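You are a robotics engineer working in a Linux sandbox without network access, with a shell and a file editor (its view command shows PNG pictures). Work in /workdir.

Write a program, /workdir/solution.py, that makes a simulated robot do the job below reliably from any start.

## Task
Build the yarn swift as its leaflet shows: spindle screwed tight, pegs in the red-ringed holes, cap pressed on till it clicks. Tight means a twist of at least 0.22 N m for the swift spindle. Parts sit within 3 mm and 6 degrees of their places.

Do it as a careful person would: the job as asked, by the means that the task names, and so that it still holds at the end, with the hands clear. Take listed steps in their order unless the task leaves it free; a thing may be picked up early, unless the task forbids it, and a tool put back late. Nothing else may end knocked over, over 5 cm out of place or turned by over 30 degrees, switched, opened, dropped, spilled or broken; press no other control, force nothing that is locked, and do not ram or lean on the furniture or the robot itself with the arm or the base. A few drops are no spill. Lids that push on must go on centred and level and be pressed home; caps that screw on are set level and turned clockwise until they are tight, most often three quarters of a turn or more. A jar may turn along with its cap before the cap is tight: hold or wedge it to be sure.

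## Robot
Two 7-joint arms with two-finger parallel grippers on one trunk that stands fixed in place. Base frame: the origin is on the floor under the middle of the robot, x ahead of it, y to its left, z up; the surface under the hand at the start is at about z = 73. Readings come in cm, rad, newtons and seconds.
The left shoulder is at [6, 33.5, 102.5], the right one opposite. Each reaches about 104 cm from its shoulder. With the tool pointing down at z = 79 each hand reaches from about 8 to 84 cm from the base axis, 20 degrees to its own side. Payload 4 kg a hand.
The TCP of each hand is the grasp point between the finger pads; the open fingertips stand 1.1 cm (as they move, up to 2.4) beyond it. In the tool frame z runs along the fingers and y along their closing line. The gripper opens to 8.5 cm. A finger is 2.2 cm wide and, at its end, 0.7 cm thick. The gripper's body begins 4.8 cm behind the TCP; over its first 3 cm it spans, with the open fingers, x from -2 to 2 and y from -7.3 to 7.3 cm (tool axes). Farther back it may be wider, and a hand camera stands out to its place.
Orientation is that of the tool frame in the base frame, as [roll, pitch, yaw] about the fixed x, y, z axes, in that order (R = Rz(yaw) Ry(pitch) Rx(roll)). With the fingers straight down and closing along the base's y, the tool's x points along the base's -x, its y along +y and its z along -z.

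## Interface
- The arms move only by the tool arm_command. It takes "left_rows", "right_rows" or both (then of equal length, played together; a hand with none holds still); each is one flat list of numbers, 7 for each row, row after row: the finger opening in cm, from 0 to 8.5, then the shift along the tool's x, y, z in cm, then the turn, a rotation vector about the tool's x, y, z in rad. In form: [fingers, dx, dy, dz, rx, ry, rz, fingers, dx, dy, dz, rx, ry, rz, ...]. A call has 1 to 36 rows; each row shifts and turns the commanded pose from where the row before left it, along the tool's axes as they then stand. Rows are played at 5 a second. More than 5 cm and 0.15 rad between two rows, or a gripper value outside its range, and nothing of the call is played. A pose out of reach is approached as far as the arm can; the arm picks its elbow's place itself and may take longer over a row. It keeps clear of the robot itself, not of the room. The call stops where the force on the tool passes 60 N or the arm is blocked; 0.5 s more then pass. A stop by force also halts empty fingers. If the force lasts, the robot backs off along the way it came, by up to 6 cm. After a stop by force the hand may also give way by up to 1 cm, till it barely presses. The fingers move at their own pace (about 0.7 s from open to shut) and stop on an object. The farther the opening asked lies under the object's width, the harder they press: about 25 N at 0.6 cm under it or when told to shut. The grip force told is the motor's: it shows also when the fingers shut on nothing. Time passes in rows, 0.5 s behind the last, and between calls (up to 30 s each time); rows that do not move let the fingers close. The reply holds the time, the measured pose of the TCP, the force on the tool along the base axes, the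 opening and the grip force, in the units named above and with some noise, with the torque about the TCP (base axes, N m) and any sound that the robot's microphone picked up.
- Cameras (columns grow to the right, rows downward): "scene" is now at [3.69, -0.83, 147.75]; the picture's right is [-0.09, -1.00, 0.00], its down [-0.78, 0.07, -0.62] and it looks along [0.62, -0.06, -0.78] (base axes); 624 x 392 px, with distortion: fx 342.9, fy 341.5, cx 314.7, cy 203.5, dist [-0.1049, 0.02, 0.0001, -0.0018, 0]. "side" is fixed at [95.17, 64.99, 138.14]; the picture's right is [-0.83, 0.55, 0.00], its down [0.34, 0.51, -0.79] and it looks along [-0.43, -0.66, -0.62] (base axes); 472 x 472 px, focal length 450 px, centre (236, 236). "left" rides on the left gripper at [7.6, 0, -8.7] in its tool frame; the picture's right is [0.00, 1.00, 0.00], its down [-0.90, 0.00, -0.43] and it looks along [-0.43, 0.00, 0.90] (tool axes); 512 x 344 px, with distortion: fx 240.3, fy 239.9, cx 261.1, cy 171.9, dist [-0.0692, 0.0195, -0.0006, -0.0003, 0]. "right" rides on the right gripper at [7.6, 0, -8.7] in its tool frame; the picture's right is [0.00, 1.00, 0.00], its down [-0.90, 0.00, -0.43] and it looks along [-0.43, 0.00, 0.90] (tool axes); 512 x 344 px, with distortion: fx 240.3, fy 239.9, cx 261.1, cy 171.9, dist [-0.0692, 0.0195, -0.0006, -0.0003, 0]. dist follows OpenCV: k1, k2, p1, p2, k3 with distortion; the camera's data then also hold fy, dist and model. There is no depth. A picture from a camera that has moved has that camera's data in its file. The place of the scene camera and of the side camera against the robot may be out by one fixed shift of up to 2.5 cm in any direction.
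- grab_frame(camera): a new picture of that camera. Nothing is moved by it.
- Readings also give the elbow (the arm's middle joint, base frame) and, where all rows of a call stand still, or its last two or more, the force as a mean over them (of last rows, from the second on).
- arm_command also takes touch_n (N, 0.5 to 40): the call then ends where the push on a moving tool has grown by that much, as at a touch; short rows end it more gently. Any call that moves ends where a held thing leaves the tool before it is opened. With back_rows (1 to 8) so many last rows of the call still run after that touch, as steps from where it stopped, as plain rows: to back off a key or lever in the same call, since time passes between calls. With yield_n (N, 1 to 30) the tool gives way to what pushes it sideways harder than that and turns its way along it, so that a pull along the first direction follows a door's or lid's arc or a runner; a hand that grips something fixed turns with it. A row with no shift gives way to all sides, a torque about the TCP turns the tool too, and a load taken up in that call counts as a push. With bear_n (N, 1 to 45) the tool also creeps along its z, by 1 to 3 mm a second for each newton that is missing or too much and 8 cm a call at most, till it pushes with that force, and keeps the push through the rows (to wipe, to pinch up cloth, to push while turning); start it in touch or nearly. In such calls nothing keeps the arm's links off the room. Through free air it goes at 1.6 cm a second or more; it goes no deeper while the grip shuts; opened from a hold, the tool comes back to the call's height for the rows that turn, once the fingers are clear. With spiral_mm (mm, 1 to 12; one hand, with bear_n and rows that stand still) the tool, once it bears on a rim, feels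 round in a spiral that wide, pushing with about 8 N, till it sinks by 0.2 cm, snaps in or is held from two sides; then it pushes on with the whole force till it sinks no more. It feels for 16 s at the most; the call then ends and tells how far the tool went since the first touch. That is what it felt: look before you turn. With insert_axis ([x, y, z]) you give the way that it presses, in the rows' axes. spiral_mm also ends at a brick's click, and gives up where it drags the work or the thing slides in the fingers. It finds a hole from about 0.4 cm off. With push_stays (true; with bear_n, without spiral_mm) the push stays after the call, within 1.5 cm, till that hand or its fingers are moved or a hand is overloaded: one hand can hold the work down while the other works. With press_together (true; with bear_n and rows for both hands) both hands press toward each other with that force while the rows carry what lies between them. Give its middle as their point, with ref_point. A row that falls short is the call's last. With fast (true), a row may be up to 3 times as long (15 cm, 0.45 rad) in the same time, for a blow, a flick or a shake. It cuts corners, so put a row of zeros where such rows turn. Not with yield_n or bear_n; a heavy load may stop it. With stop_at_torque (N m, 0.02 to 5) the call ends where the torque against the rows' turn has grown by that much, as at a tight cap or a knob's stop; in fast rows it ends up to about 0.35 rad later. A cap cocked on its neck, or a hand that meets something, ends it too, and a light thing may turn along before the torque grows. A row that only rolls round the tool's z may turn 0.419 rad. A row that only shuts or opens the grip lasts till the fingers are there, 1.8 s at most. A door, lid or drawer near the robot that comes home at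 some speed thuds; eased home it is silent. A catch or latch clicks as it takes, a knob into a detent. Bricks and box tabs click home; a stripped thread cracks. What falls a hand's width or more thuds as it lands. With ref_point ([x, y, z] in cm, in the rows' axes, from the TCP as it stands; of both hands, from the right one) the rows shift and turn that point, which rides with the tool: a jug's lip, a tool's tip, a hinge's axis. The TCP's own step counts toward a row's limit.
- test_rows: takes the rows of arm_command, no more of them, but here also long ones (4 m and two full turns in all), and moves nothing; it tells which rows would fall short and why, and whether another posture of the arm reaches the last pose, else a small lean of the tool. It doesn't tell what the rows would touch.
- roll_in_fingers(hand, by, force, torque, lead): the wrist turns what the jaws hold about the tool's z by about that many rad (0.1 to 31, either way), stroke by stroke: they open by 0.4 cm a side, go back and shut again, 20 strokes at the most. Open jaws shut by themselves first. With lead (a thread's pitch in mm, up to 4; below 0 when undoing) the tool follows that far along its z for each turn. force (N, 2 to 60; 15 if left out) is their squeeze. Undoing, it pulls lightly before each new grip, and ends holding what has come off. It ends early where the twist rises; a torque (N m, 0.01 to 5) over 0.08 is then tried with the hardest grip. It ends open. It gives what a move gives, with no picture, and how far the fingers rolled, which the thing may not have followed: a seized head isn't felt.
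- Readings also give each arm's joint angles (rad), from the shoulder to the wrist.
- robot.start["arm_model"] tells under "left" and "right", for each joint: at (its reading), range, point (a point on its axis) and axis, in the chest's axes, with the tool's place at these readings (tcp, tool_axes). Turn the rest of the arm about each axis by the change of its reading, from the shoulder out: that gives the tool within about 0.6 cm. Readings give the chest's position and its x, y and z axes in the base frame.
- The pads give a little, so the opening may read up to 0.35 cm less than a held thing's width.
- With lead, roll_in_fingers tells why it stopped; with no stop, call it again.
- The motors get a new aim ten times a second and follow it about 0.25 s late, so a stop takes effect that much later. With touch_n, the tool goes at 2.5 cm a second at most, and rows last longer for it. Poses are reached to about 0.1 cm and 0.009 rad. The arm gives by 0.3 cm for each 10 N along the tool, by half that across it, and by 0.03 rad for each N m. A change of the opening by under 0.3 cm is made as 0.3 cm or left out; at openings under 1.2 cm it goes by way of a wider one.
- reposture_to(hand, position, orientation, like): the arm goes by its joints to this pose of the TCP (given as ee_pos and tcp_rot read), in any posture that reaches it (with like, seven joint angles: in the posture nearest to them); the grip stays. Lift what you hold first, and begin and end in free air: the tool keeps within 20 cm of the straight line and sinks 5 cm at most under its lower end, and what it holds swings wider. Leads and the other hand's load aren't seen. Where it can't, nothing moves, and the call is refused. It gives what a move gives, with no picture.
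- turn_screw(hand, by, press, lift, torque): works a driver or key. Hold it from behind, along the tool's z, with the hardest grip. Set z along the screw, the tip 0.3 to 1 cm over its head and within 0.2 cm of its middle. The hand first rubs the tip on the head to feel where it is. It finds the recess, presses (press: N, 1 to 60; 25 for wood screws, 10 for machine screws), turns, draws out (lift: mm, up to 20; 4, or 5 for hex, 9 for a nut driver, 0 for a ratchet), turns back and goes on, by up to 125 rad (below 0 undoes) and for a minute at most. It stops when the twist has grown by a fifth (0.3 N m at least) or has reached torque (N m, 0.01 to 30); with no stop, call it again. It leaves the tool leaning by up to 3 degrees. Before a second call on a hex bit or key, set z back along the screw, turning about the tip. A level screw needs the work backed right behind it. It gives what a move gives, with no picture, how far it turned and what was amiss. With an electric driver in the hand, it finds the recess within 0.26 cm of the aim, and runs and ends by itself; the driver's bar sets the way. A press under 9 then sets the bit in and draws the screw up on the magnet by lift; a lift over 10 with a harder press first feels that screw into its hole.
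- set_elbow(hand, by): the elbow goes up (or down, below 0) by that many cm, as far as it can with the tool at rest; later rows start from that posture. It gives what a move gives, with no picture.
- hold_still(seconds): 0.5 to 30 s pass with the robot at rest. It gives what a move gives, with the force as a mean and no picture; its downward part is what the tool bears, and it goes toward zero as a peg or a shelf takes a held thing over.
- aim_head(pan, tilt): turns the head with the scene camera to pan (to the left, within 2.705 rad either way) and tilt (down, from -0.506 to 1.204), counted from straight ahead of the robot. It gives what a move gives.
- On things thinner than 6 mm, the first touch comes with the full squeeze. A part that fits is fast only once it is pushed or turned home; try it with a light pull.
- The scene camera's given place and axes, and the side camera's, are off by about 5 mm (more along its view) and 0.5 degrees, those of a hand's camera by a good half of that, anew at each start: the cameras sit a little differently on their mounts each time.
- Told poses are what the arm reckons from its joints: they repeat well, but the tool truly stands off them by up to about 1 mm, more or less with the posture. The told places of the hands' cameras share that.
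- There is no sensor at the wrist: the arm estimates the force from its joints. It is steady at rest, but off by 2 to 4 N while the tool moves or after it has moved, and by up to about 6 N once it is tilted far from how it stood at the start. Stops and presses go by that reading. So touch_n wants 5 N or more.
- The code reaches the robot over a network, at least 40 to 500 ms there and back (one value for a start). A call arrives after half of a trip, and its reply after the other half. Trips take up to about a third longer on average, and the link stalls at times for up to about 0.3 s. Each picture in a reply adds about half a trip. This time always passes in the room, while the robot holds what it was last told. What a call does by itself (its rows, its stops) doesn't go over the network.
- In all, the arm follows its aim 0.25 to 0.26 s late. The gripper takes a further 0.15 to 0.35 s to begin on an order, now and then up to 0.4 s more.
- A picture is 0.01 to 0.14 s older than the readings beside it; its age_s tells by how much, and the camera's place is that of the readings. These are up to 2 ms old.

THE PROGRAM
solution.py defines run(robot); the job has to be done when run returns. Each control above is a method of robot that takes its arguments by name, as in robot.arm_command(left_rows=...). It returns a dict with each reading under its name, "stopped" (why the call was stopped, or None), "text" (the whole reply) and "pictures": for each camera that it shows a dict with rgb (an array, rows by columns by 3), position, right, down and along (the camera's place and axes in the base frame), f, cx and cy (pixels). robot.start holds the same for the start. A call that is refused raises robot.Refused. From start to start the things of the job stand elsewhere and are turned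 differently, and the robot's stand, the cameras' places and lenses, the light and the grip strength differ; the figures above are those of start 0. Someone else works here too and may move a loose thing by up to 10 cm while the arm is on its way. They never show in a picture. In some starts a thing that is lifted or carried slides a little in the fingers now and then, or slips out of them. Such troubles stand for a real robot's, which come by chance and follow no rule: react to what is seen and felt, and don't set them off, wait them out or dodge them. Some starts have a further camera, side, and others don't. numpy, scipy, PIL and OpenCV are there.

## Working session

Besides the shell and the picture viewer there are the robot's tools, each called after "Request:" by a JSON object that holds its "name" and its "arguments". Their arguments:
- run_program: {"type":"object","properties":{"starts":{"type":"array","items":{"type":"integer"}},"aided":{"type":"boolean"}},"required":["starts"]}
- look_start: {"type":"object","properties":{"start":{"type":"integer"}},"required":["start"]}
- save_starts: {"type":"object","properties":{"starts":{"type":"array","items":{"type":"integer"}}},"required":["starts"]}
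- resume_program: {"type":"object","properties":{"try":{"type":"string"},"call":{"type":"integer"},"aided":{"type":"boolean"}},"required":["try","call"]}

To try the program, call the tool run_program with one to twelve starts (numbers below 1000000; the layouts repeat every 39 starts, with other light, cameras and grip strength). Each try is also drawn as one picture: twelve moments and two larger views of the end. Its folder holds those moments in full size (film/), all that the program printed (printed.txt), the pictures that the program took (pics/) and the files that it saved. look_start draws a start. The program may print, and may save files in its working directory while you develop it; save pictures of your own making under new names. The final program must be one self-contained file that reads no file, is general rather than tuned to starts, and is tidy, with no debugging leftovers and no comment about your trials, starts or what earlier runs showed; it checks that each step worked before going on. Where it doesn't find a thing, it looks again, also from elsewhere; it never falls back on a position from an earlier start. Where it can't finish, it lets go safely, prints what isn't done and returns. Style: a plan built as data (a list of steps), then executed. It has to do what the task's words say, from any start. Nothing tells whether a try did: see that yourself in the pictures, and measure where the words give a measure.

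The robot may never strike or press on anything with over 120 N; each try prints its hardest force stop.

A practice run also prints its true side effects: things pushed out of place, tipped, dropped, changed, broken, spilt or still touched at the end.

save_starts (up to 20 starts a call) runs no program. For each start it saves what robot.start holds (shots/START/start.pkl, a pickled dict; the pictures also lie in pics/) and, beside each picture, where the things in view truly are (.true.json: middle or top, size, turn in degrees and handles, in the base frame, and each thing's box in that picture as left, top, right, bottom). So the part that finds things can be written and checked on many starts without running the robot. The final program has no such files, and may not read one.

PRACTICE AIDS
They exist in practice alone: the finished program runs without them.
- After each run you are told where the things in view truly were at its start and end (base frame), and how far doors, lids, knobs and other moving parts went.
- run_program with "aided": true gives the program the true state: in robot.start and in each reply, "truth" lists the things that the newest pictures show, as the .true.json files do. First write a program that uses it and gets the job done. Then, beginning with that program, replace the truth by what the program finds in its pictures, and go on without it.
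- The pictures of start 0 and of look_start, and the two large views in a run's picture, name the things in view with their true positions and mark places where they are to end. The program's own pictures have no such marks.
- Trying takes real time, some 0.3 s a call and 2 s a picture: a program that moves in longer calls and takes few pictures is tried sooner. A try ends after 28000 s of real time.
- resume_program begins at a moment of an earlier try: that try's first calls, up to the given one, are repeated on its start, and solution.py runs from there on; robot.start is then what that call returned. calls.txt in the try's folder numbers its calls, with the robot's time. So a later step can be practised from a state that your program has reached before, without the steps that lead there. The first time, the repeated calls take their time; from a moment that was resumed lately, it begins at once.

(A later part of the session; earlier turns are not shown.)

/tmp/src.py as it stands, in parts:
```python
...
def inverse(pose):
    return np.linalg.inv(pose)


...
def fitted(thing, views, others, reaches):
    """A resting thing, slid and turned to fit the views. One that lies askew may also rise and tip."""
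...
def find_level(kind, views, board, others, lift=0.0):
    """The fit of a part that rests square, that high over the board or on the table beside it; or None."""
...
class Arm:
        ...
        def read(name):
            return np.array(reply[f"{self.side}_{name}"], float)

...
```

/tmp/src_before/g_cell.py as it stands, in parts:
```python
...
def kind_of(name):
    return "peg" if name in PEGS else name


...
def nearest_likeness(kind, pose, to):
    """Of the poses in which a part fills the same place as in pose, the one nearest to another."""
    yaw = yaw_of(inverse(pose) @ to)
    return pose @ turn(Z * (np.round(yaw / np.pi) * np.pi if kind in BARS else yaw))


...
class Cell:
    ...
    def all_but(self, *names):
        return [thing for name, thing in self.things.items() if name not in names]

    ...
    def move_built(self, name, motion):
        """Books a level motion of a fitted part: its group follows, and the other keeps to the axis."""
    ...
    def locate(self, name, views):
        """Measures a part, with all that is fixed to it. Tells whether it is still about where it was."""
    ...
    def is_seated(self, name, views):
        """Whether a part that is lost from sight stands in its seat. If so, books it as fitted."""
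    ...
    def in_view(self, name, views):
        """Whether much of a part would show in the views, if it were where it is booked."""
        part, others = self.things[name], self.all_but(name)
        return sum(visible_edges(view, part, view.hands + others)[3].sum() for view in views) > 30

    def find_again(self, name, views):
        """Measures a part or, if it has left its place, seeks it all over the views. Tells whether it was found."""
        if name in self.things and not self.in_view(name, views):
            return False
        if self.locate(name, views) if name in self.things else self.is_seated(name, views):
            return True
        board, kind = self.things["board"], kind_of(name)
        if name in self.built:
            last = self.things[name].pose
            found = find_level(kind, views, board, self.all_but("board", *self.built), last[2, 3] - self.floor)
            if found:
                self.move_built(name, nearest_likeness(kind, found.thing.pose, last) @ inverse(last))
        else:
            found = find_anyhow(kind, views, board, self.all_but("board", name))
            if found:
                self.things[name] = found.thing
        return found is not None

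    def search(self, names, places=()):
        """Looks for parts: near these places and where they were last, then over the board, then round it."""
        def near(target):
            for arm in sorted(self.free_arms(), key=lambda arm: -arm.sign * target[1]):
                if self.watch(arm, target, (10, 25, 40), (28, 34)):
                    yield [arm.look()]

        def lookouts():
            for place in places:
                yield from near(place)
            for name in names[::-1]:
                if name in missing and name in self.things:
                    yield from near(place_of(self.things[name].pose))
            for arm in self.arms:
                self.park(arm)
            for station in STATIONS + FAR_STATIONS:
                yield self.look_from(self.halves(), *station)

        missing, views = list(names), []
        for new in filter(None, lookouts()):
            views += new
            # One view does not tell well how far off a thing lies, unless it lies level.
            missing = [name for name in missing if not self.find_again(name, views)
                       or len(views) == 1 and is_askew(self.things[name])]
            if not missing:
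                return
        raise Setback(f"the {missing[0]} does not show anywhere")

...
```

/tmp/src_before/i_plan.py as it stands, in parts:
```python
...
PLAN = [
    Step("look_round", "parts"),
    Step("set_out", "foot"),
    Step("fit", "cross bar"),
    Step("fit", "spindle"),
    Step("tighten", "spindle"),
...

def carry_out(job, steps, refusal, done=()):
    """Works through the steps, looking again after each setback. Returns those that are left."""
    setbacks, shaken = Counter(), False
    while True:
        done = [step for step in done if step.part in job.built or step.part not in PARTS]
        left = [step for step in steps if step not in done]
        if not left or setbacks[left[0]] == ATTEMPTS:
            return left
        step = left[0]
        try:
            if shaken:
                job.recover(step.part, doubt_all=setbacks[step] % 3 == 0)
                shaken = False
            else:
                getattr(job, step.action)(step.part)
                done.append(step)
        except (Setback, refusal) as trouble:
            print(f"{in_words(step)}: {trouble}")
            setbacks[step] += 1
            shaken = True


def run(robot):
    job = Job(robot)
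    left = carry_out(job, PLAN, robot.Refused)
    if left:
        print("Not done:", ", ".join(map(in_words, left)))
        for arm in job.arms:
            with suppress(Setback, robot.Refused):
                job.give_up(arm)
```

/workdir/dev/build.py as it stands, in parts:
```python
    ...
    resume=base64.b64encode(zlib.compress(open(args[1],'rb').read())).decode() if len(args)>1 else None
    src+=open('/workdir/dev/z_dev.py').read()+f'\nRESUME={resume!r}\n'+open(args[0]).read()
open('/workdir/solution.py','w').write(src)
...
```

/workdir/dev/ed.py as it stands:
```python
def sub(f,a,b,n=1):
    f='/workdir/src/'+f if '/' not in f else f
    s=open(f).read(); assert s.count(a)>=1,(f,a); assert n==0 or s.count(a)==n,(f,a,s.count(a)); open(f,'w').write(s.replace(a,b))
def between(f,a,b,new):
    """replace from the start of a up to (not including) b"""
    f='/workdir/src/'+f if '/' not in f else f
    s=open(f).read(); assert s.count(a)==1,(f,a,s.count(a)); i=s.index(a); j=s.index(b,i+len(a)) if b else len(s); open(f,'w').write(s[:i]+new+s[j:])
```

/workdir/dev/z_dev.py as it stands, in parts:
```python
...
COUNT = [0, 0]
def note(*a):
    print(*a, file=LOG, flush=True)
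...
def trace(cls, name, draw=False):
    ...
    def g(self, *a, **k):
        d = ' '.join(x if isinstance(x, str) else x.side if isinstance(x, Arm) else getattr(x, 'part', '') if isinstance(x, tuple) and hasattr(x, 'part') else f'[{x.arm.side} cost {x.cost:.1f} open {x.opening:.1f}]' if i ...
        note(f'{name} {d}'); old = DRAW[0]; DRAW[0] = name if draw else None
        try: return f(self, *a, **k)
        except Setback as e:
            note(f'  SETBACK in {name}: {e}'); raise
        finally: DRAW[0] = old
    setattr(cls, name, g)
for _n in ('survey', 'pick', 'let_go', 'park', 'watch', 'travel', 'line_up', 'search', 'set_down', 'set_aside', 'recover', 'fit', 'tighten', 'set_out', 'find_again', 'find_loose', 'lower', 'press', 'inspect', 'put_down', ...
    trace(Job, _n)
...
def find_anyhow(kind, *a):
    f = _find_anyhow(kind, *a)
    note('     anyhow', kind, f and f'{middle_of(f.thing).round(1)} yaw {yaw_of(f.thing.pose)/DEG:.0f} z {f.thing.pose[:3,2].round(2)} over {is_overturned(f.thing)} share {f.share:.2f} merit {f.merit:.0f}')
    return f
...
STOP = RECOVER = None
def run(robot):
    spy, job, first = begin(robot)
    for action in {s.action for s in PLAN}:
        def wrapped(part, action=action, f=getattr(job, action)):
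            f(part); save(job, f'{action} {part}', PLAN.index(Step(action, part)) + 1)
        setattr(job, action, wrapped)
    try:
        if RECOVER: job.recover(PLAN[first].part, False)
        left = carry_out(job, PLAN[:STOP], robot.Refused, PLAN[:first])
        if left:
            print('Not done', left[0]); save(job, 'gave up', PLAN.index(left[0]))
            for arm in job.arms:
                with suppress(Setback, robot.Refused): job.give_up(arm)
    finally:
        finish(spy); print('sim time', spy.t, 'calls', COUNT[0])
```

```bash
cd /workdir; cat > /tmp/e.py <<'EOF'
exec(open('/workdir/dev/ed.py').read())
between('g_cell.py','    def find_again(self, name, views):','    def search(self','''    def find_group(self, name, views):
        """Seeks a fitted bar all over the views, and books its group as moved with it."""
        last = self.things[name].pose
        found = find_level(name, views, self.things["board"], self.all_but("board", *self.built),
                           last[2, 3] - self.floor)
        if found:
            self.move_built(name, nearest_likeness(name, found.thing.pose, last) @ inverse(last))
        return found is not None

    def find_again(self, name, views):
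        """Measures a part, and seeks it all over the views if it has left its place or a grip on it has failed."""
        if name in self.things and len(views) < 8 and not self.in_view(name, views):
            return False
        there = self.locate(name, views) if name in self.things else self.is_seated(name, views)
        if name in self.built:
            return there or self.find_group(name, views)
        if there and name != self.last_pick.name:
            return True
        found = find_anyhow(kind_of(name), views, self.things["board"], self.all_but("board", name))
        if found and (not there or found.merit > 1.1 * fitted(self.things[name], views, self.all_but(name), (2,)).merit):
            self.things[name] = found.thing
        return there or found is not None

''')
sub('i_plan.py','def carry_out(job, steps, refusal, done=()):','def carry_out(job, steps, done=()):')
sub('i_plan.py','except (Setback, refusal) as trouble:','except Exception as trouble:')
sub('i_plan.py','carry_out(job, PLAN, robot.Refused)','carry_out(job, PLAN)')
sub('i_plan.py','suppress(Setback, robot.Refused)','suppress(Exception)')
sub('dev/z_dev.py','carry_out(job, PLAN[:STOP], robot.Refused, PLAN[:first])','carry_out(job, PLAN[:STOP], PLAN[:first])')
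sub('dev/z_dev.py','''            note(f'  SETBACK in {name}: {e}'); raise
''','''            note(f'  SETBACK in {name}: {e}'); raise
        except Exception as e:
            import traceback; note('  ERROR', traceback.format_exc()); print('ERROR in', name, repr(e)); raise
''')
sub('dev/z_dev.py',"print('sim time', spy.t, 'calls', COUNT[0])","import resource; print('sim time', spy.t, 'calls', COUNT[0], 'MB', resource.getrusage(0).ru_maxrss // 1024)")
EOF
python3 /tmp/e.py; cat dev/x1.py dev/x3.py; python3 dev/build.py dev/x1.py
```

```text
ATTEMPTS = 10
ATTEMPTS = 6
DROPS = dict(seen=set(), rng=None)
_travel = Job.travel
def travel(self, arm, goal):
    D = DROPS
    if D['rng'] is None:
        D['rng'] = np.random.default_rng(int(abs(self.things['board'].pose[1, 3]) * 1e4)); D['first'] = FIRST[D['rng'].integers(len(FIRST))]
    rng = D['rng']
    if arm.held and arm.destination is not None and arm.held_name not in D['seen'] and PARTS.index(arm.held_name) >= PARTS.index(D['first']) and arm.held_name not in SKIP:
        D['seen'].add(arm.held_name)
        far = rng.choice([0.25, 0.6, 3.0, 6.0]); off = rng.normal(size=2) * far
        goal = shift([*off, 0]) @ goal @ turn(Z * rng.normal() * min(0.04 * far, 0.3))
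        lift = max(self.relief().overlap(carry(goal, hand_points(arm, arm.width + 1))[None], 0.6)[0], 0)
        _travel(self, arm, raised(goal, lift + rng.uniform(0, 1.0)))
        print('DROP', arm.held_name, off.round(2), 'at call', COUNT[0]); note('DROP', arm.held_name, off.round(2))
        w = WIDTHS[arm.held.kind]; arm.fingers(w + 1.2); arm.fingers(w - SQUEEZE)
        save(self, 'dropped ' + arm.held_name, [i for i, s in enumerate(PLAN) if s.part == arm.held_name][0])
        raise Setback('dropped')
    return _travel(self, arm, goal)
Job.travel = travel
FIRST = ['cross bar', 'cross bar', 'spindle', 'washer', 'dark arm', 'dark arm', 'pale arm', 'pale arm', 'peg 1']
SKIP = ['peg 2', 'peg 3']
2447 lines
```

Request:
{"name": "run_program", "arguments": {"starts": [57,61,62,63,64,65,68,69,77,89]}}

```text
start 57: the program ran to its end; ended at 844 s after 307 calls; force stops 0; side effects: none; picture: runs/028_start57/film.png
truly, at the start (base frame, cm): swift foot middle [69.8, -2.5, 74.9], turned 85.0 degrees; short cross bar middle [66.0, 28.0, 74.9], turned 0.0 degrees; white nylon washer middle [59.5, 38.0, 74.9], turned -90.0 degrees; dark swift arm middle [49.5, 25.0, 74.7], turned -90.0 degrees; pale swift arm middle [59.4, -4.4, 74.7], turned 92.0 degrees; skein peg middle [64.5, -22.0, 78.9], turned -90.0 degrees; skein peg middle [64.5, -31.0, 78.9], turned -90.0 degrees; skein peg middle [72.5, -22.0, 78.9], turned -90.0 degrees; skein peg middle [72.5, -31.0, 78.9], turned -90.0 degrees; swift spindle middle [73.0, 36.8, 76.0], turned 91.0 degrees; red spindle cap middle [57.9, -35.6, 75.2], turned -35.0 degrees; red jumper middle [62.5, -57.4, 75.3], its own corners (two of the hem, then the upper outer ends) [[59.4, -51.2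, 73.3], [71.4, -66.1, 73.3], [62.9, -64.6, 76.5], [59.7, -55.5, 73.1]], the middle of its top edge [68.8, -57.4, 73.4], 18% lying open; green work board middle [73.5, 3.0, 74.4], turned -90.0 degrees
truly, at the end (base frame, cm): swift foot middle [59.7, -0.9, 74.9], turned 14.0 degrees; short cross bar middle [59.7, -0.9, 74.9], turned -75.0 degrees; white nylon washer middle [59.7, -0.8, 79.5], turned -120.0 degrees; dark swift arm middle [59.7, -0.8, 80.5], turned -121.0 degrees; pale swift arm middle [59.7, -0.9, 80.5], turned 149.0 degrees; skein peg middle [52.5, -12.8, 84.7], turned -77.0 degrees; skein peg middle [66.9, 11.2, 84.7], turned -68.0 degrees; skein peg middle [71.7, -8.2, 84.7], turned -72.0 degrees; skein peg middle [47.8, 6.4, 84.7], turned -36.0 degrees; swift spindle middle [59.7, -0.9, 78.4], turned -177.0 degrees; red spindle cap middle [59.7, -0.8, 82.9], turned -9.0 degrees; red jumper middle [62.5, -57.4, 75.3], its own corners (two of the hem, then the upper outer ends) [[59.4, -51.2, 73.3], [71.4, -66.1, 73.3], [62.9, -64.6, 76.5], [59.7, -55.5, 73.1]], the middle of its top edge [68.8, -57.4, 73.4], 18% lying open
sim time 843.9 calls 307 MB 254

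start 61: the program ran to its end; ended at 786 s after 288 calls; force stops 0; side effects: none; picture: runs/028_start61/film.png
truly, at the start (base frame, cm): swift foot middle [69.5, 4.0, 74.9], turned 64.0 degrees; short cross bar middle [69.6, 34.1, 74.9], turned -64.0 degrees; white nylon washer middle [59.2, 42.9, 74.9], turned -91.0 degrees; dark swift arm middle [49.1, 30.0, 74.7], turned -91.0 degrees; pale swift arm middle [52.6, -15.0, 74.7], turned 101.0 degrees; skein peg middle [63.5, -17.2, 78.9], turned -91.0 degrees; skein peg middle [63.4, -26.2, 78.9], turned -91.0 degrees; skein peg middle [71.5, -17.3, 78.9], turned -91.0 degrees; skein peg middle [71.4, -26.3, 78.9], turned -91.0 degrees; swift spindle middle [81.0, 33.6, 76.0], turned -142.0 degrees; red spindle cap middle [77.6, -33.3, 75.2], turned 161.0 degrees; green work board middle [72.8, 7.7, 74.4], turned -91.0 degrees; red jumper middle [62.5, -52.4, 75.3], its own corners (two of the hem, then the upper outer ends) [[59.4, -46.2, 73.3], [71.4, -61.1, 73.3], [62.9, -59.6, 76.5], [59.7, -50.5, 73.1]], the middle of its top edge [68.8, -52.4, 73.4], 18% lying open; yarn swift leaflet middle [91.9, 7.4, 87.2], turned -91.0 degrees
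truly, at the end (base frame, cm): swift foot middle [63.5, 5.1, 74.9], turned 89.0 degrees; short cross bar middle [63.5, 5.1, 74.9], turned -1.0 degrees; white nylon washer middle [63.5, 5.1, 79.5], turned -122.0 degrees; dark swift arm middle [63.4, 5.1, 80.5], turned -45.0 degrees; pale swift arm middle [63.4, 5.1, 80.5], turned 45.0 degrees; skein peg middle [53.6, 15.0, 84.7], turned -74.0 degrees; skein peg middle [73.3, -4.9, 84.7], turned -94.0 degrees; skein peg middle [53.5, -4.8, 84.7], turned -62.0 degrees; skein peg middle [73.4, 14.9, 84.7], turned -70.0 degrees; swift spindle middle [63.5, 5.1, 78.4], turned 104.0 degrees; red spindle cap middle [63.5, 5.1, 82.8], turned -172.0 degrees; red jumper middle [62.5, -52.4, 75.3], its own corners (two of the hem, then the upper outer ends) [[59.4, -46.2, 73.3], [71.4, -61.1, 73.3], [62.9, -59.6, 76.5], [59.7, -50.5, 73.1]], the middle of its top edge [68.8, -52.4, 73.4], 18% lying open
sim time 786.1 calls 288 MB 251

start 62: the program ran to its end; ended at 820 s after 287 calls; force stops 0; side effects: none; picture: runs/028_start62/film.png
truly, at the start (base frame, cm): swift foot middle [71.0, -0.4, 74.9], turned 17.0 degrees; short cross bar middle [70.0, 17.7, 74.9], turned 16.0 degrees; white nylon washer middle [62.0, 26.2, 74.9], turned -91.0 degrees; dark swift arm middle [51.8, 13.3, 74.7], turned -91.0 degrees; pale swift arm middle [79.0, -29.9, 74.7], turned 91.0 degrees; skein peg middle [66.1, -33.9, 78.9], turned -91.0 degrees; skein peg middle [66.0, -42.9, 78.9], turned -91.0 degrees; skein peg middle [74.1, -34.0, 78.9], turned -91.0 degrees; skein peg middle [74.0, -43.0, 78.9], turned -91.0 degrees; swift spindle middle [76.4, 33.0, 76.0], turned -120.0 degrees; red spindle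 cap middle [72.3, -29.2, 75.2], turned 107.0 degrees; green work board middle [75.5, -9.0, 74.4], turned -91.0 degrees
truly, at the end (base frame, cm): swift foot middle [61.4, -9.9, 74.9], turned 13.0 degrees; short cross bar middle [61.4, -9.9, 74.9], turned -76.0 degrees; white nylon washer middle [61.5, -9.9, 79.5], turned -122.0 degrees; dark swift arm middle [61.4, -9.9, 80.5], turned -123.0 degrees; pale swift arm middle [61.4, -9.9, 80.5], turned 147.0 degrees; skein peg middle [53.9, -21.7, 84.7], turned -77.0 degrees; skein peg middle [69.0, 1.8, 84.7], turned -59.0 degrees; skein peg middle [73.2, -17.5, 84.7], turned -78.0 degrees; skein peg middle [49.7, -2.3, 84.7], turned -51.0 degrees; swift spindle middle [61.4, -9.9, 78.4], turned 107.0 degrees; red spindle cap middle [61.4, -9.9, 82.8], turned 131.0 degrees; red jumper middle [62.5, -67.4, 75.3], its own corners (two of the hem, then the upper outer ends) [[59.4, -61.2, 73.3], [71.4, -76.1, 73.3], [62.9, -74.6, 76.5], [59.7, -65.5, 73.1]], the middle of its top edge [68.8, -67.4, 73.4], 18% lying open
sim time 820.0 calls 287 MB 240

start 63: the program ran to its end; ended at 714 s after 280 calls; force stops 0; side effects: none; picture: runs/028_start63/film.png
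truly, at the start (base frame, cm): swift foot middle [65.0, -8.9, 74.9], turned 36.0 degrees; short cross bar middle [64.4, 16.6, 74.9], turned -165.0 degrees; white nylon washer middle [54.1, 27.4, 74.9], turned -91.0 degrees; dark swift arm middle [42.9, 13.3, 74.7], turned 86.0 degrees; pale swift arm middle [43.1, -29.4, 74.7], turned -91.0 degrees; skein peg middle [58.1, -32.6, 78.9], turned -91.0 degrees; skein peg middle [57.9, -41.6, 78.9], turned -91.0 degrees; skein peg middle [66.1, -32.8, 78.9], turned -91.0 degrees; skein peg middle [65.9, -41.8, 78.9], turned -91.0 degrees; swift spindle middle [61.4, 30.0, 76.0], turned -15.0 degrees; red spindle cap middle [71.3, -49.5, 75.2], turned 148.0 degrees; red jumper middle [52.5, -67.4, 75.3], its own corners (two of the hem, then the upper outer ends) [[49.4, -61.2, 73.3], [61.4, -76.1, 73.3], [52.9, -74.6, 76.5], [49.7, -65.5, 73.1]], the middle of its top edge [58.8, -67.4, 73.4], 18% lying open; green work board middle [67.5, -7.8, 74.4], turned -91.0 degrees; yarn swift leaflet middle [86.6, -8.1, 87.2], turned -91.0 degrees
truly, at the end (base frame, cm): swift foot middle [58.2, -2.6, 74.9], turned 89.0 degrees; short cross bar middle [58.2, -2.5, 74.9], turned 179.0 degrees; white nylon washer middle [58.3, -2.6, 79.5], turned -109.0 degrees; dark swift arm middle [58.2, -2.5, 80.5], turned 134.0 degrees; pale swift arm middle [58.2, -2.6, 80.5], turned -136.0 degrees; skein peg middle [68.0, -12.6, 84.7], turned -77.0 degrees; skein peg middle [48.4, 7.5, 84.7], turned -49.0 degrees; skein peg middle [68.2, 7.1, 84.7], turned -78.0 degrees; skein peg middle [48.1, -12.3, 84.7], turned -45.0 degrees; swift spindle middle [58.2, -2.6, 78.4], turned 141.0 degrees; red spindle cap middle [58.2, -2.5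, 82.9], turned -167.0 degrees; red jumper middle [52.5, -67.4, 75.3], its own corners (two of the hem, then the upper outer ends) [[49.4, -61.2, 73.3], [61.4, -76.1, 73.3], [52.9, -74.6, 76.5], [49.7, -65.5, 73.1]], the middle of its top edge [58.8, -67.4, 73.4], 18% lying open
sim time 713.5 calls 280 MB 243

start 64: the program ran to its end; ended at 886 s after 334 calls; force stops 0; side effects: none; picture: runs/028_start64/film.png
truly, at the start (base frame, cm): swift foot middle [67.5, 6.9, 74.9], turned 62.0 degrees; short cross bar middle [58.3, 27.5, 74.9], turned -179.0 degrees; white nylon washer middle [53.5, 37.9, 74.9], turned -92.0 degrees; dark swift arm middle [43.1, 25.2, 74.7], turned -92.0 degrees; pale swift arm middle [41.6, -18.7, 74.7], turned -92.0 degrees; skein peg middle [56.5, -22.3, 78.9], turned -92.0 degrees; skein peg middle [56.2, -31.2, 78.9], turned -92.0 degrees; skein peg middle [64.5, -22.5, 78.9], turned -92.0 degrees; skein peg middle [64.2, -31.5, 78.9], turned -92.0 degrees; swift spindle middle [71.2, 33.8, 76.0], turned 56.0 degrees; red spindle cap middle [60.3, -13.5, 75.2], turned 147.0 degrees; green work board middle [66.3, 2.4, 74.4], turned -92.0 degrees; red jumper middle [52.5, -57.4, 75.3], its own corners (two of the hem, then the upper outer ends) [[49.4, -51.2, 73.3], [61.4, -66.1, 73.3], [52.9, -64.6, 76.5], [49.7, -55.5, 73.1]], the middle of its top edge [58.8, -57.4, 73.4], 18% lying open; yarn swift leaflet middle [85.4, 1.8, 87.2], turned -92.0 degrees
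truly, at the end (base frame, cm): swift foot middle [56.9, 6.4, 74.9], turned 88.0 degrees; short cross bar middle [56.9, 6.4, 74.9], turned 178.0 degrees; white nylon washer middle [57.0, 6.3, 79.5], turned -111.0 degrees; dark swift arm middle [57.0, 6.4, 80.5], turned -47.0 degrees; pale swift arm middle [56.9, 6.4, 80.5], turned -137.0 degrees; skein peg middle [47.4, 16.6, 84.7], turned -72.0 degrees; skein peg middle [66.5, -3.9, 84.7], turned -80.0 degrees; skein peg middle [46.8, -3.3, 84.7], turned -66.0 degrees; skein peg middle [67.1, 16.0, 84.7], turned -70.0 degrees; swift spindle middle [56.9, 6.4, 78.4], turned -23.0 degrees; red spindle cap middle [56.9, 6.4, 82.8], turned 164.0 degrees; red jumper middle [52.5, -57.4, 75.3], its own corners (two of the hem, then the upper outer ends) [[49.4, -51.2, 73.3], [61.4, -66.1, 73.3], [52.9, -64.6, 76.5], [49.7, -55.5, 73.1]], the middle of its top edge [58.8, -57.4, 73.4], 18% lying open
spindle (fit): the spindle did not come up (stopped in row 5 (left hand): the held thing left the tool; the commanded pose is now the measured one)
spindle (fit): the left hand did not get there (stopped in row 9 (left hand): the held thing left the tool; the commanded pose is now the measured one)
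dark arm (fit): the right hand did not get there (stopped in row 6 (right hand): the held thing left the tool; the commanded pose is now the measured one)
sim time 886.4 calls 334 MB 247

start 65: the program ran to its end; ended at 834 s after 298 calls; force stops 0; side effects: none; picture: runs/028_start65/film.png
truly, at the start (base frame, cm): swift foot middle [57.0, -11.3, 74.9], turned -47.0 degrees; short cross bar middle [68.8, 13.5, 74.9], turned -124.0 degrees; white nylon washer middle [56.8, 28.2, 74.9], turned -91.0 degrees; dark swift arm middle [46.6, 15.4, 74.7], turned -91.0 degrees; pale swift arm middle [45.9, -28.6, 74.7], turned -91.0 degrees; skein peg middle [60.9, -31.8, 78.9], turned -91.0 degrees; skein peg middle [60.8, -40.8, 78.9], turned -91.0 degrees; skein peg middle [68.9, -32.0, 78.9], turned -91.0 degrees; skein peg middle [68.8, -41.0, 78.9], turned -91.0 degrees; swift spindle middle [71.6, 30.7, 76.0], turned -75.0 degrees; red spindle cap middle [66.0, -23.4, 75.2], turned -117.0 degrees
truly, at the end (base frame, cm): swift foot middle [60.9, -9.3, 74.9], turned -92.0 degrees; short cross bar middle [60.9, -9.2, 74.9], turned 179.0 degrees; white nylon washer middle [60.9, -9.3, 79.5], turned -120.0 degrees; dark swift arm middle [60.9, -9.3, 80.5], turned -47.0 degrees; pale swift arm middle [60.9, -9.3, 80.5], turned -137.0 degrees; skein peg middle [70.5, -19.4, 84.7], turned -94.0 degrees; skein peg middle [51.4, 0.9, 84.7], turned -68.0 degrees; skein peg middle [71.1, 0.3, 84.7], turned -77.0 degrees; skein peg middle [50.7, -18.9, 84.7], turned -50.0 degrees; swift spindle middle [60.9, -9.3, 78.4], turned -113.0 degrees; red spindle cap middle [60.9, -9.3, 82.8], turned -102.0 degrees; red jumper middle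 [57.5, -67.4, 75.3], its own corners (two of the hem, then the upper outer ends) [[54.4, -61.2, 73.3], [66.4, -76.1, 73.3], [57.9, -74.6, 76.5], [54.7, -65.5, 73.1]], the middle of its top edge [63.8, -67.4, 73.4], 18% lying open
spindle (fit): the fingers have no room beside the spindle
sim time 833.5 calls 298 MB 250

start 68: the program ran to its end; ended at 982 s after 313 calls; force stops 0; side effects: none; picture: runs/028_start68/film.png
truly, at the start (base frame, cm): swift foot middle [77.3, -8.1, 74.9], turned -84.0 degrees; short cross bar middle [72.5, 10.5, 74.9], turned 2.0 degrees; white nylon washer middle [62.0, 22.9, 74.9], turned -90.0 degrees; dark swift arm middle [51.9, 9.9, 74.7], turned -90.0 degrees; pale swift arm middle [61.3, -26.0, 74.7], turned 91.0 degrees; skein peg middle [66.7, -37.1, 78.9], turned -90.0 degrees; skein peg middle [66.7, -46.1, 78.9], turned -90.0 degrees; skein peg middle [74.7, -37.2, 78.9], turned -90.0 degrees; skein peg middle [74.7, -46.2, 78.9], turned -90.0 degrees; swift spindle middle [79.1, 24.0, 76.0], turned 84.0 degrees; red spindle cap middle [74.0, -53.0, 75.2], turned 138.0 degrees; green work board middle [75.8, -12.2, 74.4], turned -90.0 degrees; red jumper middle [62.5, -72.4, 75.3], its own corners (two of the hem, then the upper outer ends) [[59.4, -66.2, 73.3], [71.4, -81.1, 73.3], [62.9, -79.6, 76.5], [59.7, -70.5, 73.1]], the middle of its top edge [68.8, -72.4, 73.4], 18% lying open
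truly, at the end (base frame, cm): swift foot middle [57.3, 3.5, 74.9], turned -32.0 degrees; short cross bar middle [57.3, 3.5, 74.9], turned 60.0 degrees; white nylon washer middle [57.3, 3.4, 79.5], turned -104.0 degrees; dark swift arm middle [57.3, 3.5, 80.5], turned -167.0 degrees; pale swift arm middle [57.3, 3.5, 80.5], turned 103.0 degrees; skein peg middle [70.9, 6.6, 84.7], turned -62.0 degrees; skein peg middle [43.7, 0.4, 84.7], turned -50.0 degrees; skein peg middle [54.3, 17.1, 84.7], turned -50.0 degrees; skein peg middle [60.4, -10.2, 84.7], turned -51.0 degrees; swift spindle middle [57.3, 3.5, 78.4], turned -175.0 degrees; red spindle cap middle [57.3, 3.5, 82.9], turned -137.0 degrees; red jumper middle [62.5, -72.4, 75.3], its own corners (two of the hem, then the upper outer ends) [[59.4, -66.2, 73.3], [71.4, -81.1, 73.3], [62.9, -79.6, 76.5], [59.7, -70.5, 73.1]], the middle of its top edge [68.8, -72.4, 73.4], 18% lying open
dark arm (fit): the dark arm did not come up (stopped in row 5 (right hand): the held thing left the tool; the commanded pose is now the measured one)
cap (fit): the cap is not where it was
sim time 981.6 calls 313 MB 248

start 69: the program ran to its end; ended at 832 s after 292 calls; force stops 0; side effects: none; picture: runs/028_start69/film.png
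truly, at the start (base frame, cm): swift foot middle [68.9, -6.2, 74.9], turned -117.0 degrees; short cross bar middle [78.3, 17.2, 74.9], turned 9.0 degrees; white nylon washer middle [65.1, 22.1, 74.9], turned -91.0 degrees; dark swift arm middle [54.9, 9.2, 74.7], turned -91.0 degrees; pale swift arm middle [56.9, -42.2, 74.7], turned 88.0 degrees; skein peg middle [69.1, -38.0, 78.9], turned -91.0 degrees; skein peg middle [68.9, -47.0, 78.9], turned -91.0 degrees; skein peg middle [77.1, -38.2, 78.9], turned -91.0 degrees; skein peg middle [76.9, -47.1, 78.9], turned -91.0 degrees; swift spindle middle [79.3, 26.2, 76.0], turned 173.0 degrees; red spindle cap middle [68.3, -60.6, 74.3], turned -179.0 degrees; green work board middle [78.5, -13.2, 74.4], turned -91.0 degrees; red jumper middle [67.5, -72.5, 75.3], its own corners (two of the hem, then the upper outer ends) [[64.4, -66.2, 73.3], [76.4, -81.1, 73.3], [67.9, -79.6, 76.6], [64.7, -70.5, 73.1]], the middle of its top edge [73.8, -72.4, 73.4], 18% lying open
truly, at the end (base frame, cm): swift foot middle [64.6, -15.4, 74.9], turned -91.0 degrees; short cross bar middle [64.6, -15.4, 74.9], turned -1.0 degrees; white nylon washer middle [64.6, -15.4, 79.5], turned -108.0 degrees; dark swift arm middle [64.6, -15.4, 80.5], turned -46.0 degrees; pale swift arm middle [64.6, -15.4, 80.5], turned -135.0 degrees; skein peg middle [74.4, -25.5, 84.7], turned -93.0 degrees; skein peg middle [54.8, -5.5, 84.7], turned -57.0 degrees; skein peg middle [74.6, -5.5, 84.7], turned -74.0 degrees; skein peg middle [54.7, -25.3, 84.7], turned -57.0 degrees; swift spindle middle [64.6, -15.4, 78.4], turned 178.0 degrees; red spindle cap middle [64.6, -15.4, 82.8], turned -83.0 degrees; red jumper middle [67.5, -72.2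, 75.2], its own corners (two of the hem, then the upper outer ends) [[64.4, -66.2, 73.3], [76.4, -81.1, 73.3], [68.0, -79.4, 76.8], [64.7, -70.4, 73.1]], the middle of its top edge [73.8, -72.4, 73.4], 19% lying open
ERROR in fit ValueError("Step(action='square', part='cap') is not in list")
cap (fit): Step(action='square', part='cap') is not in list
sim time 832.2 calls 292 MB 250

start 77: the program ran to its end; ended at 758 s after 295 calls; force stops 0; side effects: none; picture: runs/028_start77/film.png
truly, at the start (base frame, cm): swift foot middle [70.7, -8.4, 74.9], turned -105.0 degrees; short cross bar middle [54.4, 13.7, 74.9], turned 77.0 degrees; white nylon washer middle [54.5, 28.0, 74.9], turned -90.0 degrees; dark swift arm middle [44.5, 15.0, 74.7], turned -90.0 degrees; pale swift arm middle [52.7, -22.9, 74.7], turned -95.0 degrees; skein peg middle [59.5, -32.0, 78.9], turned -90.0 degrees; skein peg middle [59.5, -41.0, 78.9], turned -90.0 degrees; skein peg middle [67.5, -32.0, 78.9], turned -90.0 degrees; skein peg middle [67.5, -41.0, 78.9], turned -90.0 degrees; swift spindle middle [71.6, 13.7, 76.0], turned 86.0 degrees; red spindle cap middle [77.4, -38.2, 75.2], turned -19.0 degrees; green work board middle [68.5, -7.0, 74.4], turned -90.0 degrees; red jumper middle [57.5, -67.5, 75.3], its own corners (two of the hem, then the upper outer ends) [[54.4, -61.2, 73.3], [66.4, -76.1, 73.3], [57.9, -74.6, 76.5], [54.7, -65.5, 73.1]], the middle of its top edge [63.8, -67.4, 73.4], 18% lying open; yarn swift leaflet middle [87.6, -7.0, 87.2], turned -90.0 degrees
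truly, at the end (base frame, cm): swift foot middle [60.6, 4.0, 74.9], turned -90.0 degrees; short cross bar middle [60.5, 4.0, 74.9], turned 0.0 degrees; white nylon washer middle [60.5, 4.0, 79.5], turned -95.0 degrees; dark swift arm middle [60.5, 4.0, 80.5], turned -45.0 degrees; pale swift arm middle [60.5, 4.0, 80.5], turned -135.0 degrees; skein peg middle [70.5, -5.8, 84.7], turned -74.0 degrees; skein peg middle [50.6, 13.9, 84.7], turned -55.0 degrees; skein peg middle [70.3, 14.0, 84.7], turned -75.0 degrees; skein peg middle [50.7, -6.0, 84.7], turned -54.0 degrees; swift spindle middle [60.6, 4.0, 78.4], turned 161.0 degrees; red spindle cap middle [60.6, 4.0, 82.8], turned 19.0 degrees; red jumper middle [57.5, -67.5, 75.3], its own corners (two of the hem, then the upper outer ends) [[54.4, -61.2, 73.3], [66.4, -76.1, 73.3], [57.9, -74.6, 76.5], [54.7, -65.5, 73.1]], the middle of its top edge [63.8, -67.4, 73.4], 18% lying open
ERROR in park Refused('it found no way there; nothing moved')
ERROR in watch Refused('it found no way there; nothing moved')
ERROR in inspect Refused('it found no way there; nothing moved')
swift (inspect): it found no way there; nothing moved
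sim time 757.9 calls 294 MB 243

start 89: the program ran to its end; ended at 892 s after 290 calls; force stops 0; side effects: none; picture: runs/028_start89/film.png
truly, at the start (base frame, cm): swift foot middle [75.1, -17.2, 74.9], turned -65.0 degrees; short cross bar middle [71.7, 14.8, 74.9], turned 17.0 degrees; white nylon washer middle [64.5, 23.3, 74.9], turned -90.0 degrees; dark swift arm middle [54.5, 10.3, 74.7], turned -90.0 degrees; pale swift arm middle [54.6, -33.7, 74.7], turned -90.0 degrees; skein peg middle [69.6, -36.7, 78.9], turned -90.0 degrees; skein peg middle [69.6, -45.7, 78.9], turned -90.0 degrees; skein peg middle [77.6, -36.7, 78.9], turned -90.0 degrees; skein peg middle [77.6, -45.7, 78.9], turned -90.0 degrees; swift spindle middle [75.7, 30.4, 76.0], turned 80.0 degrees; red spindle cap middle [75.7, -41.7, 75.2], turned -125.0 degrees; red jumper middle [67.5, -72.5, 75.3], its own corners (two of the hem, then the upper outer ends) [[64.4, -66.2, 73.3], [76.4, -81.1, 73.3], [67.9, -79.6, 76.5], [64.7, -70.5, 73.1]], the middle of its top edge [73.8, -72.4, 73.4], 18% lying open; green work board middle [78.6, -11.7, 74.4], turned -90.0 degrees
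truly, at the end (base frame, cm): swift foot middle [68.5, 2.2, 74.9], turned -33.0 degrees; short cross bar middle [68.5, 2.2, 74.9], turned -123.0 degrees; white nylon washer middle [68.5, 2.3, 79.5], turned -97.0 degrees; dark swift arm middle [68.5, 2.2, 80.5], turned 12.0 degrees; pale swift arm middle [68.5, 2.2, 80.5], turned -78.0 degrees; skein peg middle [54.9, -0.7, 84.7], turned -47.0 degrees; skein peg middle [82.2, 5.2, 84.7], turned -70.0 degrees; skein peg middle [71.4, -11.5, 84.7], turned -69.0 degrees; skein peg middle [65.7, 15.9, 84.7], turned -38.0 degrees; swift spindle middle [68.5, 2.2, 78.4], turned 126.0 degrees; red spindle cap middle [68.5, 2.2, 82.8], turned -54.0 degrees; red jumper middle [67.5, -72.5, 75.3], its own corners (two of the hem, then the upper outer ends) [[64.4, -66.2, 73.3], [76.4, -81.1, 73.3], [67.9, -79.6, 76.5], [64.7, -70.5, 73.1]], the middle of its top edge [73.8, -72.4, 73.4], 18% lying open
spindle (tighten): the foot is not where it was
sim time 891.5 calls 290 MB 248
```

```bash
cd /workdir; cat dev/lg.sh; sed -n '/^fit cap/,/^=== fit cap/p' runs/028_start69/log.txt | cut -c1-200 | grep -v "^     >\|^travel\|^watch\|^find_again" | head -30; echo ......77; sed -n '/^press cap/,$p' runs/028_start77/log.txt | cut -c1-200 | grep -v "^     >\|^travel\|^      \|^    \|^  File" | head -70
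```

```text
#!/bin/bash
# usage: lg.sh run from-pattern [lines]
grep -v "joints allow a turn about the tool's z of: \[[-0-9., ]*\]$" /workdir/runs/$1/log.txt | sed -n "/$2/,\$p" | sed 's/; the commanded pose.*//; s/| stopped in row.*//; s/ q\[.*\] / /; s/the force on the tool changed by as much as was asked/TOUCH/; s/ (left hand)//; s/ (right hand)//; s/arm_com //' | grep -v "joints allow a turn about the tool's z of: \[[-0-9., ]*\] *$" | grep -v "^travel\|^line_up\| look " | cut -c1-230 | head -${3:-60}
fit cap
set_aside cap 
uncover cap
pick cap [right cost 4.4 open 4.8]
  #236 t698.5 arm_com r n14  p[67.13, -61.1, 80.49] w4.83 F[0.9, -1.6, -0.1] M[0.04, -0.17, 0.28] q[-1.1, 1.1, -0.7, 1.6, -0.3, 0.2, 1.4] 
  #237 look right pic81
locate cap 
     fit56 locate [-0.043  0.133  0.     0.     0.     0.036] cap:48/69
turns_out_reversed cap 
     fit57 turns_out_reversed [ 0.009 -0.006  0.     0.     0.     0.01 ] cap:47/66
     fit58 turns_out_reversed [ 0.115  0.021  0.    -0.     0.    -0.001] cap:22/57
  #238 t700.1 arm_com r n2  p[67.03, -60.92, 79.45] w4.83 F[0.4, -1.6, 1.3] M[0.22, -0.15, 0.37]  
  #239 t702.8 arm_com r n10 {'touch_n': 8} p[67.09, -60.92, 75.65] w4.83 F[1.8, -0.1, 5.1] M[-0.4, 0.24, 0.41] q[-1.1, 1.2, -0.7, 1.5, -0.2, 0.2, 1.5] 
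  #240 t704.7 arm_com r n1  p[67.08, -61.03, 75.7] w2.59 F[2.3, -1.0, 4.9] M[-0.23, 0.06, 0.44]  
  #241 t706.5 arm_com r n5  p[67.03, -60.92, 78.56] w2.59 F[0.4, -0.3, -0.3] M[0.07, -0.16, 0.01]  
set_down right 
  #242 t711.9 arm_com r n23  p[60.84, -51.36, 78.46] w2.59 F[1.1, 0.3, 1.5] M[-0.27, -0.06, 0.31] q[-0.5, 1.3, 0.3, 0.8, -0.8, 1.7, -0.7] 
  #243 t715.3 arm_com r n13 {'touch_n': 6} p[61.01, -51.34, 76.47] w2.59 F[1.0, -1.1, 1.1] M[0.15, -0.08, 0.26] q[-0.6, 1.3, 0.3, 0.8, -0.8, 1.7, -0.7] stopped in row 13 (right hand): the force on the
let_go right
  #244 t716.6 arm_com r n1  p[61.01, -51.34, 76.47] w3.56 F[1.0, -1.2, 0.5] M[0.14, -0.07, 0.27]  
  #245 t718.6 arm_com r n6  p[61.0, -51.35, 81.45] w3.59 F[1.8, -0.1, -2.4] M[0.33, -0.03, 0.27]  
  ERROR Traceback (most recent call last):
  File "solution.py", line 2387, in g
    try: return f(self, *a, **k)
                ~^^^^^^^^^^^^^^^
  File "solution.py", line 2117, in fit
    arm, joint = self.holder_of(name) or self.fetch(name), JOINTS[name]
                                         ~~~~~~~~~~^^^^^^
  File "solution.py", line 2062, in fetch
    self.square(name)
......77
press cap
  #275 t699.9 arm_com r n8  p[60.37, 4.04, 89.49] w3.65 F[0.9, -0.8, -0.9] M[0.34, 0.13, -0.1]  
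  #276 t701.3 arm_com r n1  p[60.38, 4.04, 89.49] w0.0 F[0.8, -0.8, -0.8] M[0.34, 0.11, -0.11]  
  #277 t703.0 arm_com r n6  p[60.55, 3.99, 87.04] w0.0 F[-0.7, 0.2, 0.5] M[0.13, -0.08, -0.04]  
  #278 t709.0 arm_com r n27 {'touch_n': 28} p[60.59, 4.05, 86.44] w0.0 F[-5.3, -4.6, 26.4] M[-0.15, 0.42, 0.0] q[0.5, 1.0, -0.3, 0.8, 0.3, 1.3, 0.6] 
  #279 t710.2 arm_com r n3  p[60.61, 4.05, 86.45] w0.0 F[-0.4, -1.2, 16.3] M[-0.13, 0.21, -0.04]  
  #280 t711.7 arm_com r n5  p[60.41, 3.97, 89.53] w0.0 F[0.3, 0.4, -1.5] M[0.12, 0.06, -0.28]  
  #281 t713.5 arm_com r n1  p[60.46, 3.97, 89.52] w8.51 F[1.5, 0.2, -1.6] M[0.16, 0.18, -0.23]  
  #282 look right pic88
  #283 look left pic89
compare cap    
=== press cap at call 283
inspect swift
watch left   
park left
  #284 t722.8 arm_com l n36  p[43.39, 42.2, 99.11] w8.48 F[-0.4, 0.1, -0.1] M[0.14, -0.04, 0.05] q[-1.0, 0.4, -1.1, 1.8, -2.8, -1.1, -1.8] 
  #285 t724.5 arm_com l n6  p[43.04, 45.95, 99.87] w8.48 F[-0.3, -0.5, -0.8] M[0.22, 0.02, 0.12]  
  ERROR Traceback (most recent call last):
Refused: it found no way there; nothing moved

  ERROR Traceback (most recent call last):
Refused: it found no way there; nothing moved

  ERROR Traceback (most recent call last):
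Refused: it found no way there; nothing moved

recover swift
  #286 t726.4 arm_com r n6  p[60.49, 3.94, 94.54] w8.51 F[1.5, 0.9, -1.4] M[-0.04, 0.35, -0.21]  
search  
watch left   
park left
  #287 t742.5 repostu l n0 {'position': [43.0, 46.0, 99.84539625590396]} p[43.03, 46.0, 99.87] w8.48 F[0.1, -0.8, -0.7] M[0.23, 0.01, -0.1] q[-0.8, 0.3, -0.6, 1.7, 0.2, 1.2, 1.2] 
  #288 t745.9 arm_com l n12  p[56.08, 20.75, 90.02] w8.51 F[-2.3, 2.6, -2.3] M[-0.46, -0.39, 0.03] q[-0.8, 0.9, -0.9, 1.8, -0.2, 0.6, 1.6] 
  #289 look left pic90
find_again foot 
locate foot 
find_again dark arm 
locate dark arm 
inspect swift
watch left   
  #290 t749.1 arm_com l n8  p[54.69, 25.09, 98.83] w8.48 F[-0.3, 1.6, -1.8] M[-0.1, 0.06, -0.04]  
  #291 look left pic91
watch right   
  #292 look right pic92
locate foot 
locate dark arm 
=== inspect swift at call 292
=== square arms at call 292
park left
  #293 t753.8 arm_com l n11  p[43.07, 46.01, 99.94] w8.48 F[-0.8, 0.0, -1.0] M[0.04, 0.04, -0.12] q[-0.8, 0.3, -0.7, 1.7, 0.2, 1.2, 1.2] 
park right
  #294 t757.9 arm_com r n17  p[42.94, -45.95, 99.95] w8.51 F[-0.3, 1.1, -1.7] M[0.1, -0.11, -0.17] q[-0.5, 0.3, -0.2, 1.7, 0.1, 1.2, 1.3] 
=== stand_clear hands at call 294
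```

```bash
cd /workdir; sed -n '/^tighten spindle/,/^=== tighten/p' runs/028_start89/log.txt | cut -c1-220 | grep -v "^     >\|^travel\|^watch\|^find_again" | head -30; echo ....68;  grep -n " cap \|SETBACK" runs/028_start68/log.txt | cut -c1-200 | head -30
```

```text
tighten spindle
  #69 t189.7 arm_com r n28  p[69.13, -6.29, 81.59] w4.46 F[0.0, 1.7, 1.3] M[-0.77, 0.09, -0.06] q[0.1, 1.1, 0.1, 1.1, -1.0, 1.1, -1.1] 
  #70 look right pic24
locate foot 
     fit17 locate [ 0.064  0.033  0.16   0.     0.    -0.004] [ 0.004 -0.002 -0.     0.     0.     0.006] foot:90/128 cros:57/90 spin:74/134
  #71 t191.6 arm_com r n2  p[69.11, -6.14, 80.47] w4.46 F[0.3, 1.7, 1.2] M[-0.48, 0.07, -0.16]  
  #72 t194.4 arm_com r n10 {'touch_n': 8} p[69.09, -6.14, 76.53] w4.46 F[1.1, 2.9, 2.4] M[-0.7, -0.01, 0.28] q[0.1, 1.2, 0.1, 1.1, -1.0, 1.1, -1.1] 
  #73 t196.0 arm_com r n1  p[69.13, -6.12, 76.59] w3.4 F[0.1, 3.1, 2.1] M[-0.81, -0.08, 0.03]  
park right
  #74 t198.7 arm_com r n26  p[63.3, -15.0, 84.44] w2.51 F[0.6, 0.8, 0.7] M[-0.41, -0.09, 0.19] q[0.1, 1.1, 0.2, 0.8, -0.6, 1.6, -0.9] stopped in row 8 (right hand): the held thing left the tool; the commanded pose is now
  #75 t203.8 arm_com r n21  p[43.0, -45.95, 99.87] w2.51 F[0.7, 0.8, -1.4] M[-0.07, 0.05, 0.01] q[-0.5, 0.3, -0.2, 1.7, 0.1, 1.2, 1.3] 
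  #76 t208.4 arm_com l n18  p[69.03, 3.75, 84.3] w6.44 F[0.5, -0.2, 0.1] M[0.06, 0.09, 0.1] q[0.5, 1.1, 0.3, 0.6, -0.2, 1.4, 0.2] 
  #77 look left pic25
locate foot 
     fit18 locate [ 0.43   0.401  0.003 -0.     0.    -0.057] [ 0.     0.001 -0.    -0.    -0.     0.   ] foot:9/101 cros:4/94 spin:14/105
  SETBACK in tighten: the foot is not where it was
recover spindle
  #78 t210.4 arm_com l n1  p[69.04, 3.75, 84.35] w7.92 F[0.5, -0.2, 0.2] M[0.06, 0.08, 0.1]  
  #79 t212.4 arm_com l n6  p[69.08, 3.82, 89.31] w7.92 F[1.5, -0.1, 0.0] M[-0.05, 0.23, 0.05]  
  #80 t214.0 arm_com r n1  p[42.99, -45.96, 99.87] w4.03 F[1.0, 0.7, -0.3] M[-0.07, 0.07, 0.03]  
search  
  #81 t217.1 arm_com l n8  p[68.64, 3.97, 91.41] w8.51 F[1.1, 0.9, 0.3] M[-0.1, 0.2, -0.06]  
  #82 look left pic26
locate foot 
     fit19 locate [ 0.407 -0.088  0.001 -0.    -0.    -0.11 ] [-0.    -0.     0.    -0.    -0.    -0.004] foot:8/108 cros:6/98 spin:10/47
tighten spindle
  #83 t223.6 arm_com r n19  p[60.02, 7.52, 81.39] w4.46 F[1.9, 0.2, 0.4] M[0.27, 0.22, -0.22] q[0.9, 1.1, -0.2, 1.1, 1.1, 1.2, 1.1] 
  #84 look right pic27
locate foot 
     fit20 locate [-0.028 -0.053  0.036  0.    -0.    -0.004] [-0.002  0.004  0.     0.     0.    -0.012] foot:59/70 cros:89/126 spin:87/131
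....68
35:      cap        [ 73.91 -52.84  73.85]  11.2
310:  SETBACK in pick: the dark arm did not come up (stopped in row 5 (right hand): the held thing left the tool; the commanded pose is now the measured one)
311:  SETBACK in fit: the dark arm did not come up (stopped in row 5 (right hand): the held thing left the tool; the commanded pose is now the measured one)
325:  SETBACK in compare: the foot is not where it was
644:pick cap [right cost 0.2 open 4.8]
648:locate cap 
650:  SETBACK in pick: the cap is not where it was
651:  SETBACK in fit: the cap is not where it was
662:find_again cap 
663:locate cap 
665:     anyhow cap [ 82.8 -50.5  75.1] yaw 0 z [-0.  0.  1.] over False share 0.84 merit 25
685:pick cap [right cost 3.9 open 4.8]
689:locate cap 
691:turns_out_reversed cap 
708:compare cap     
716:compare cap     
729:compare cap    
731:=== fit cap at call 307
742:      cap        [57.21  3.51 81.45]  12.6
744:=== press cap at call 307
767:      cap        [57.19  3.52 81.45]  12.8
```

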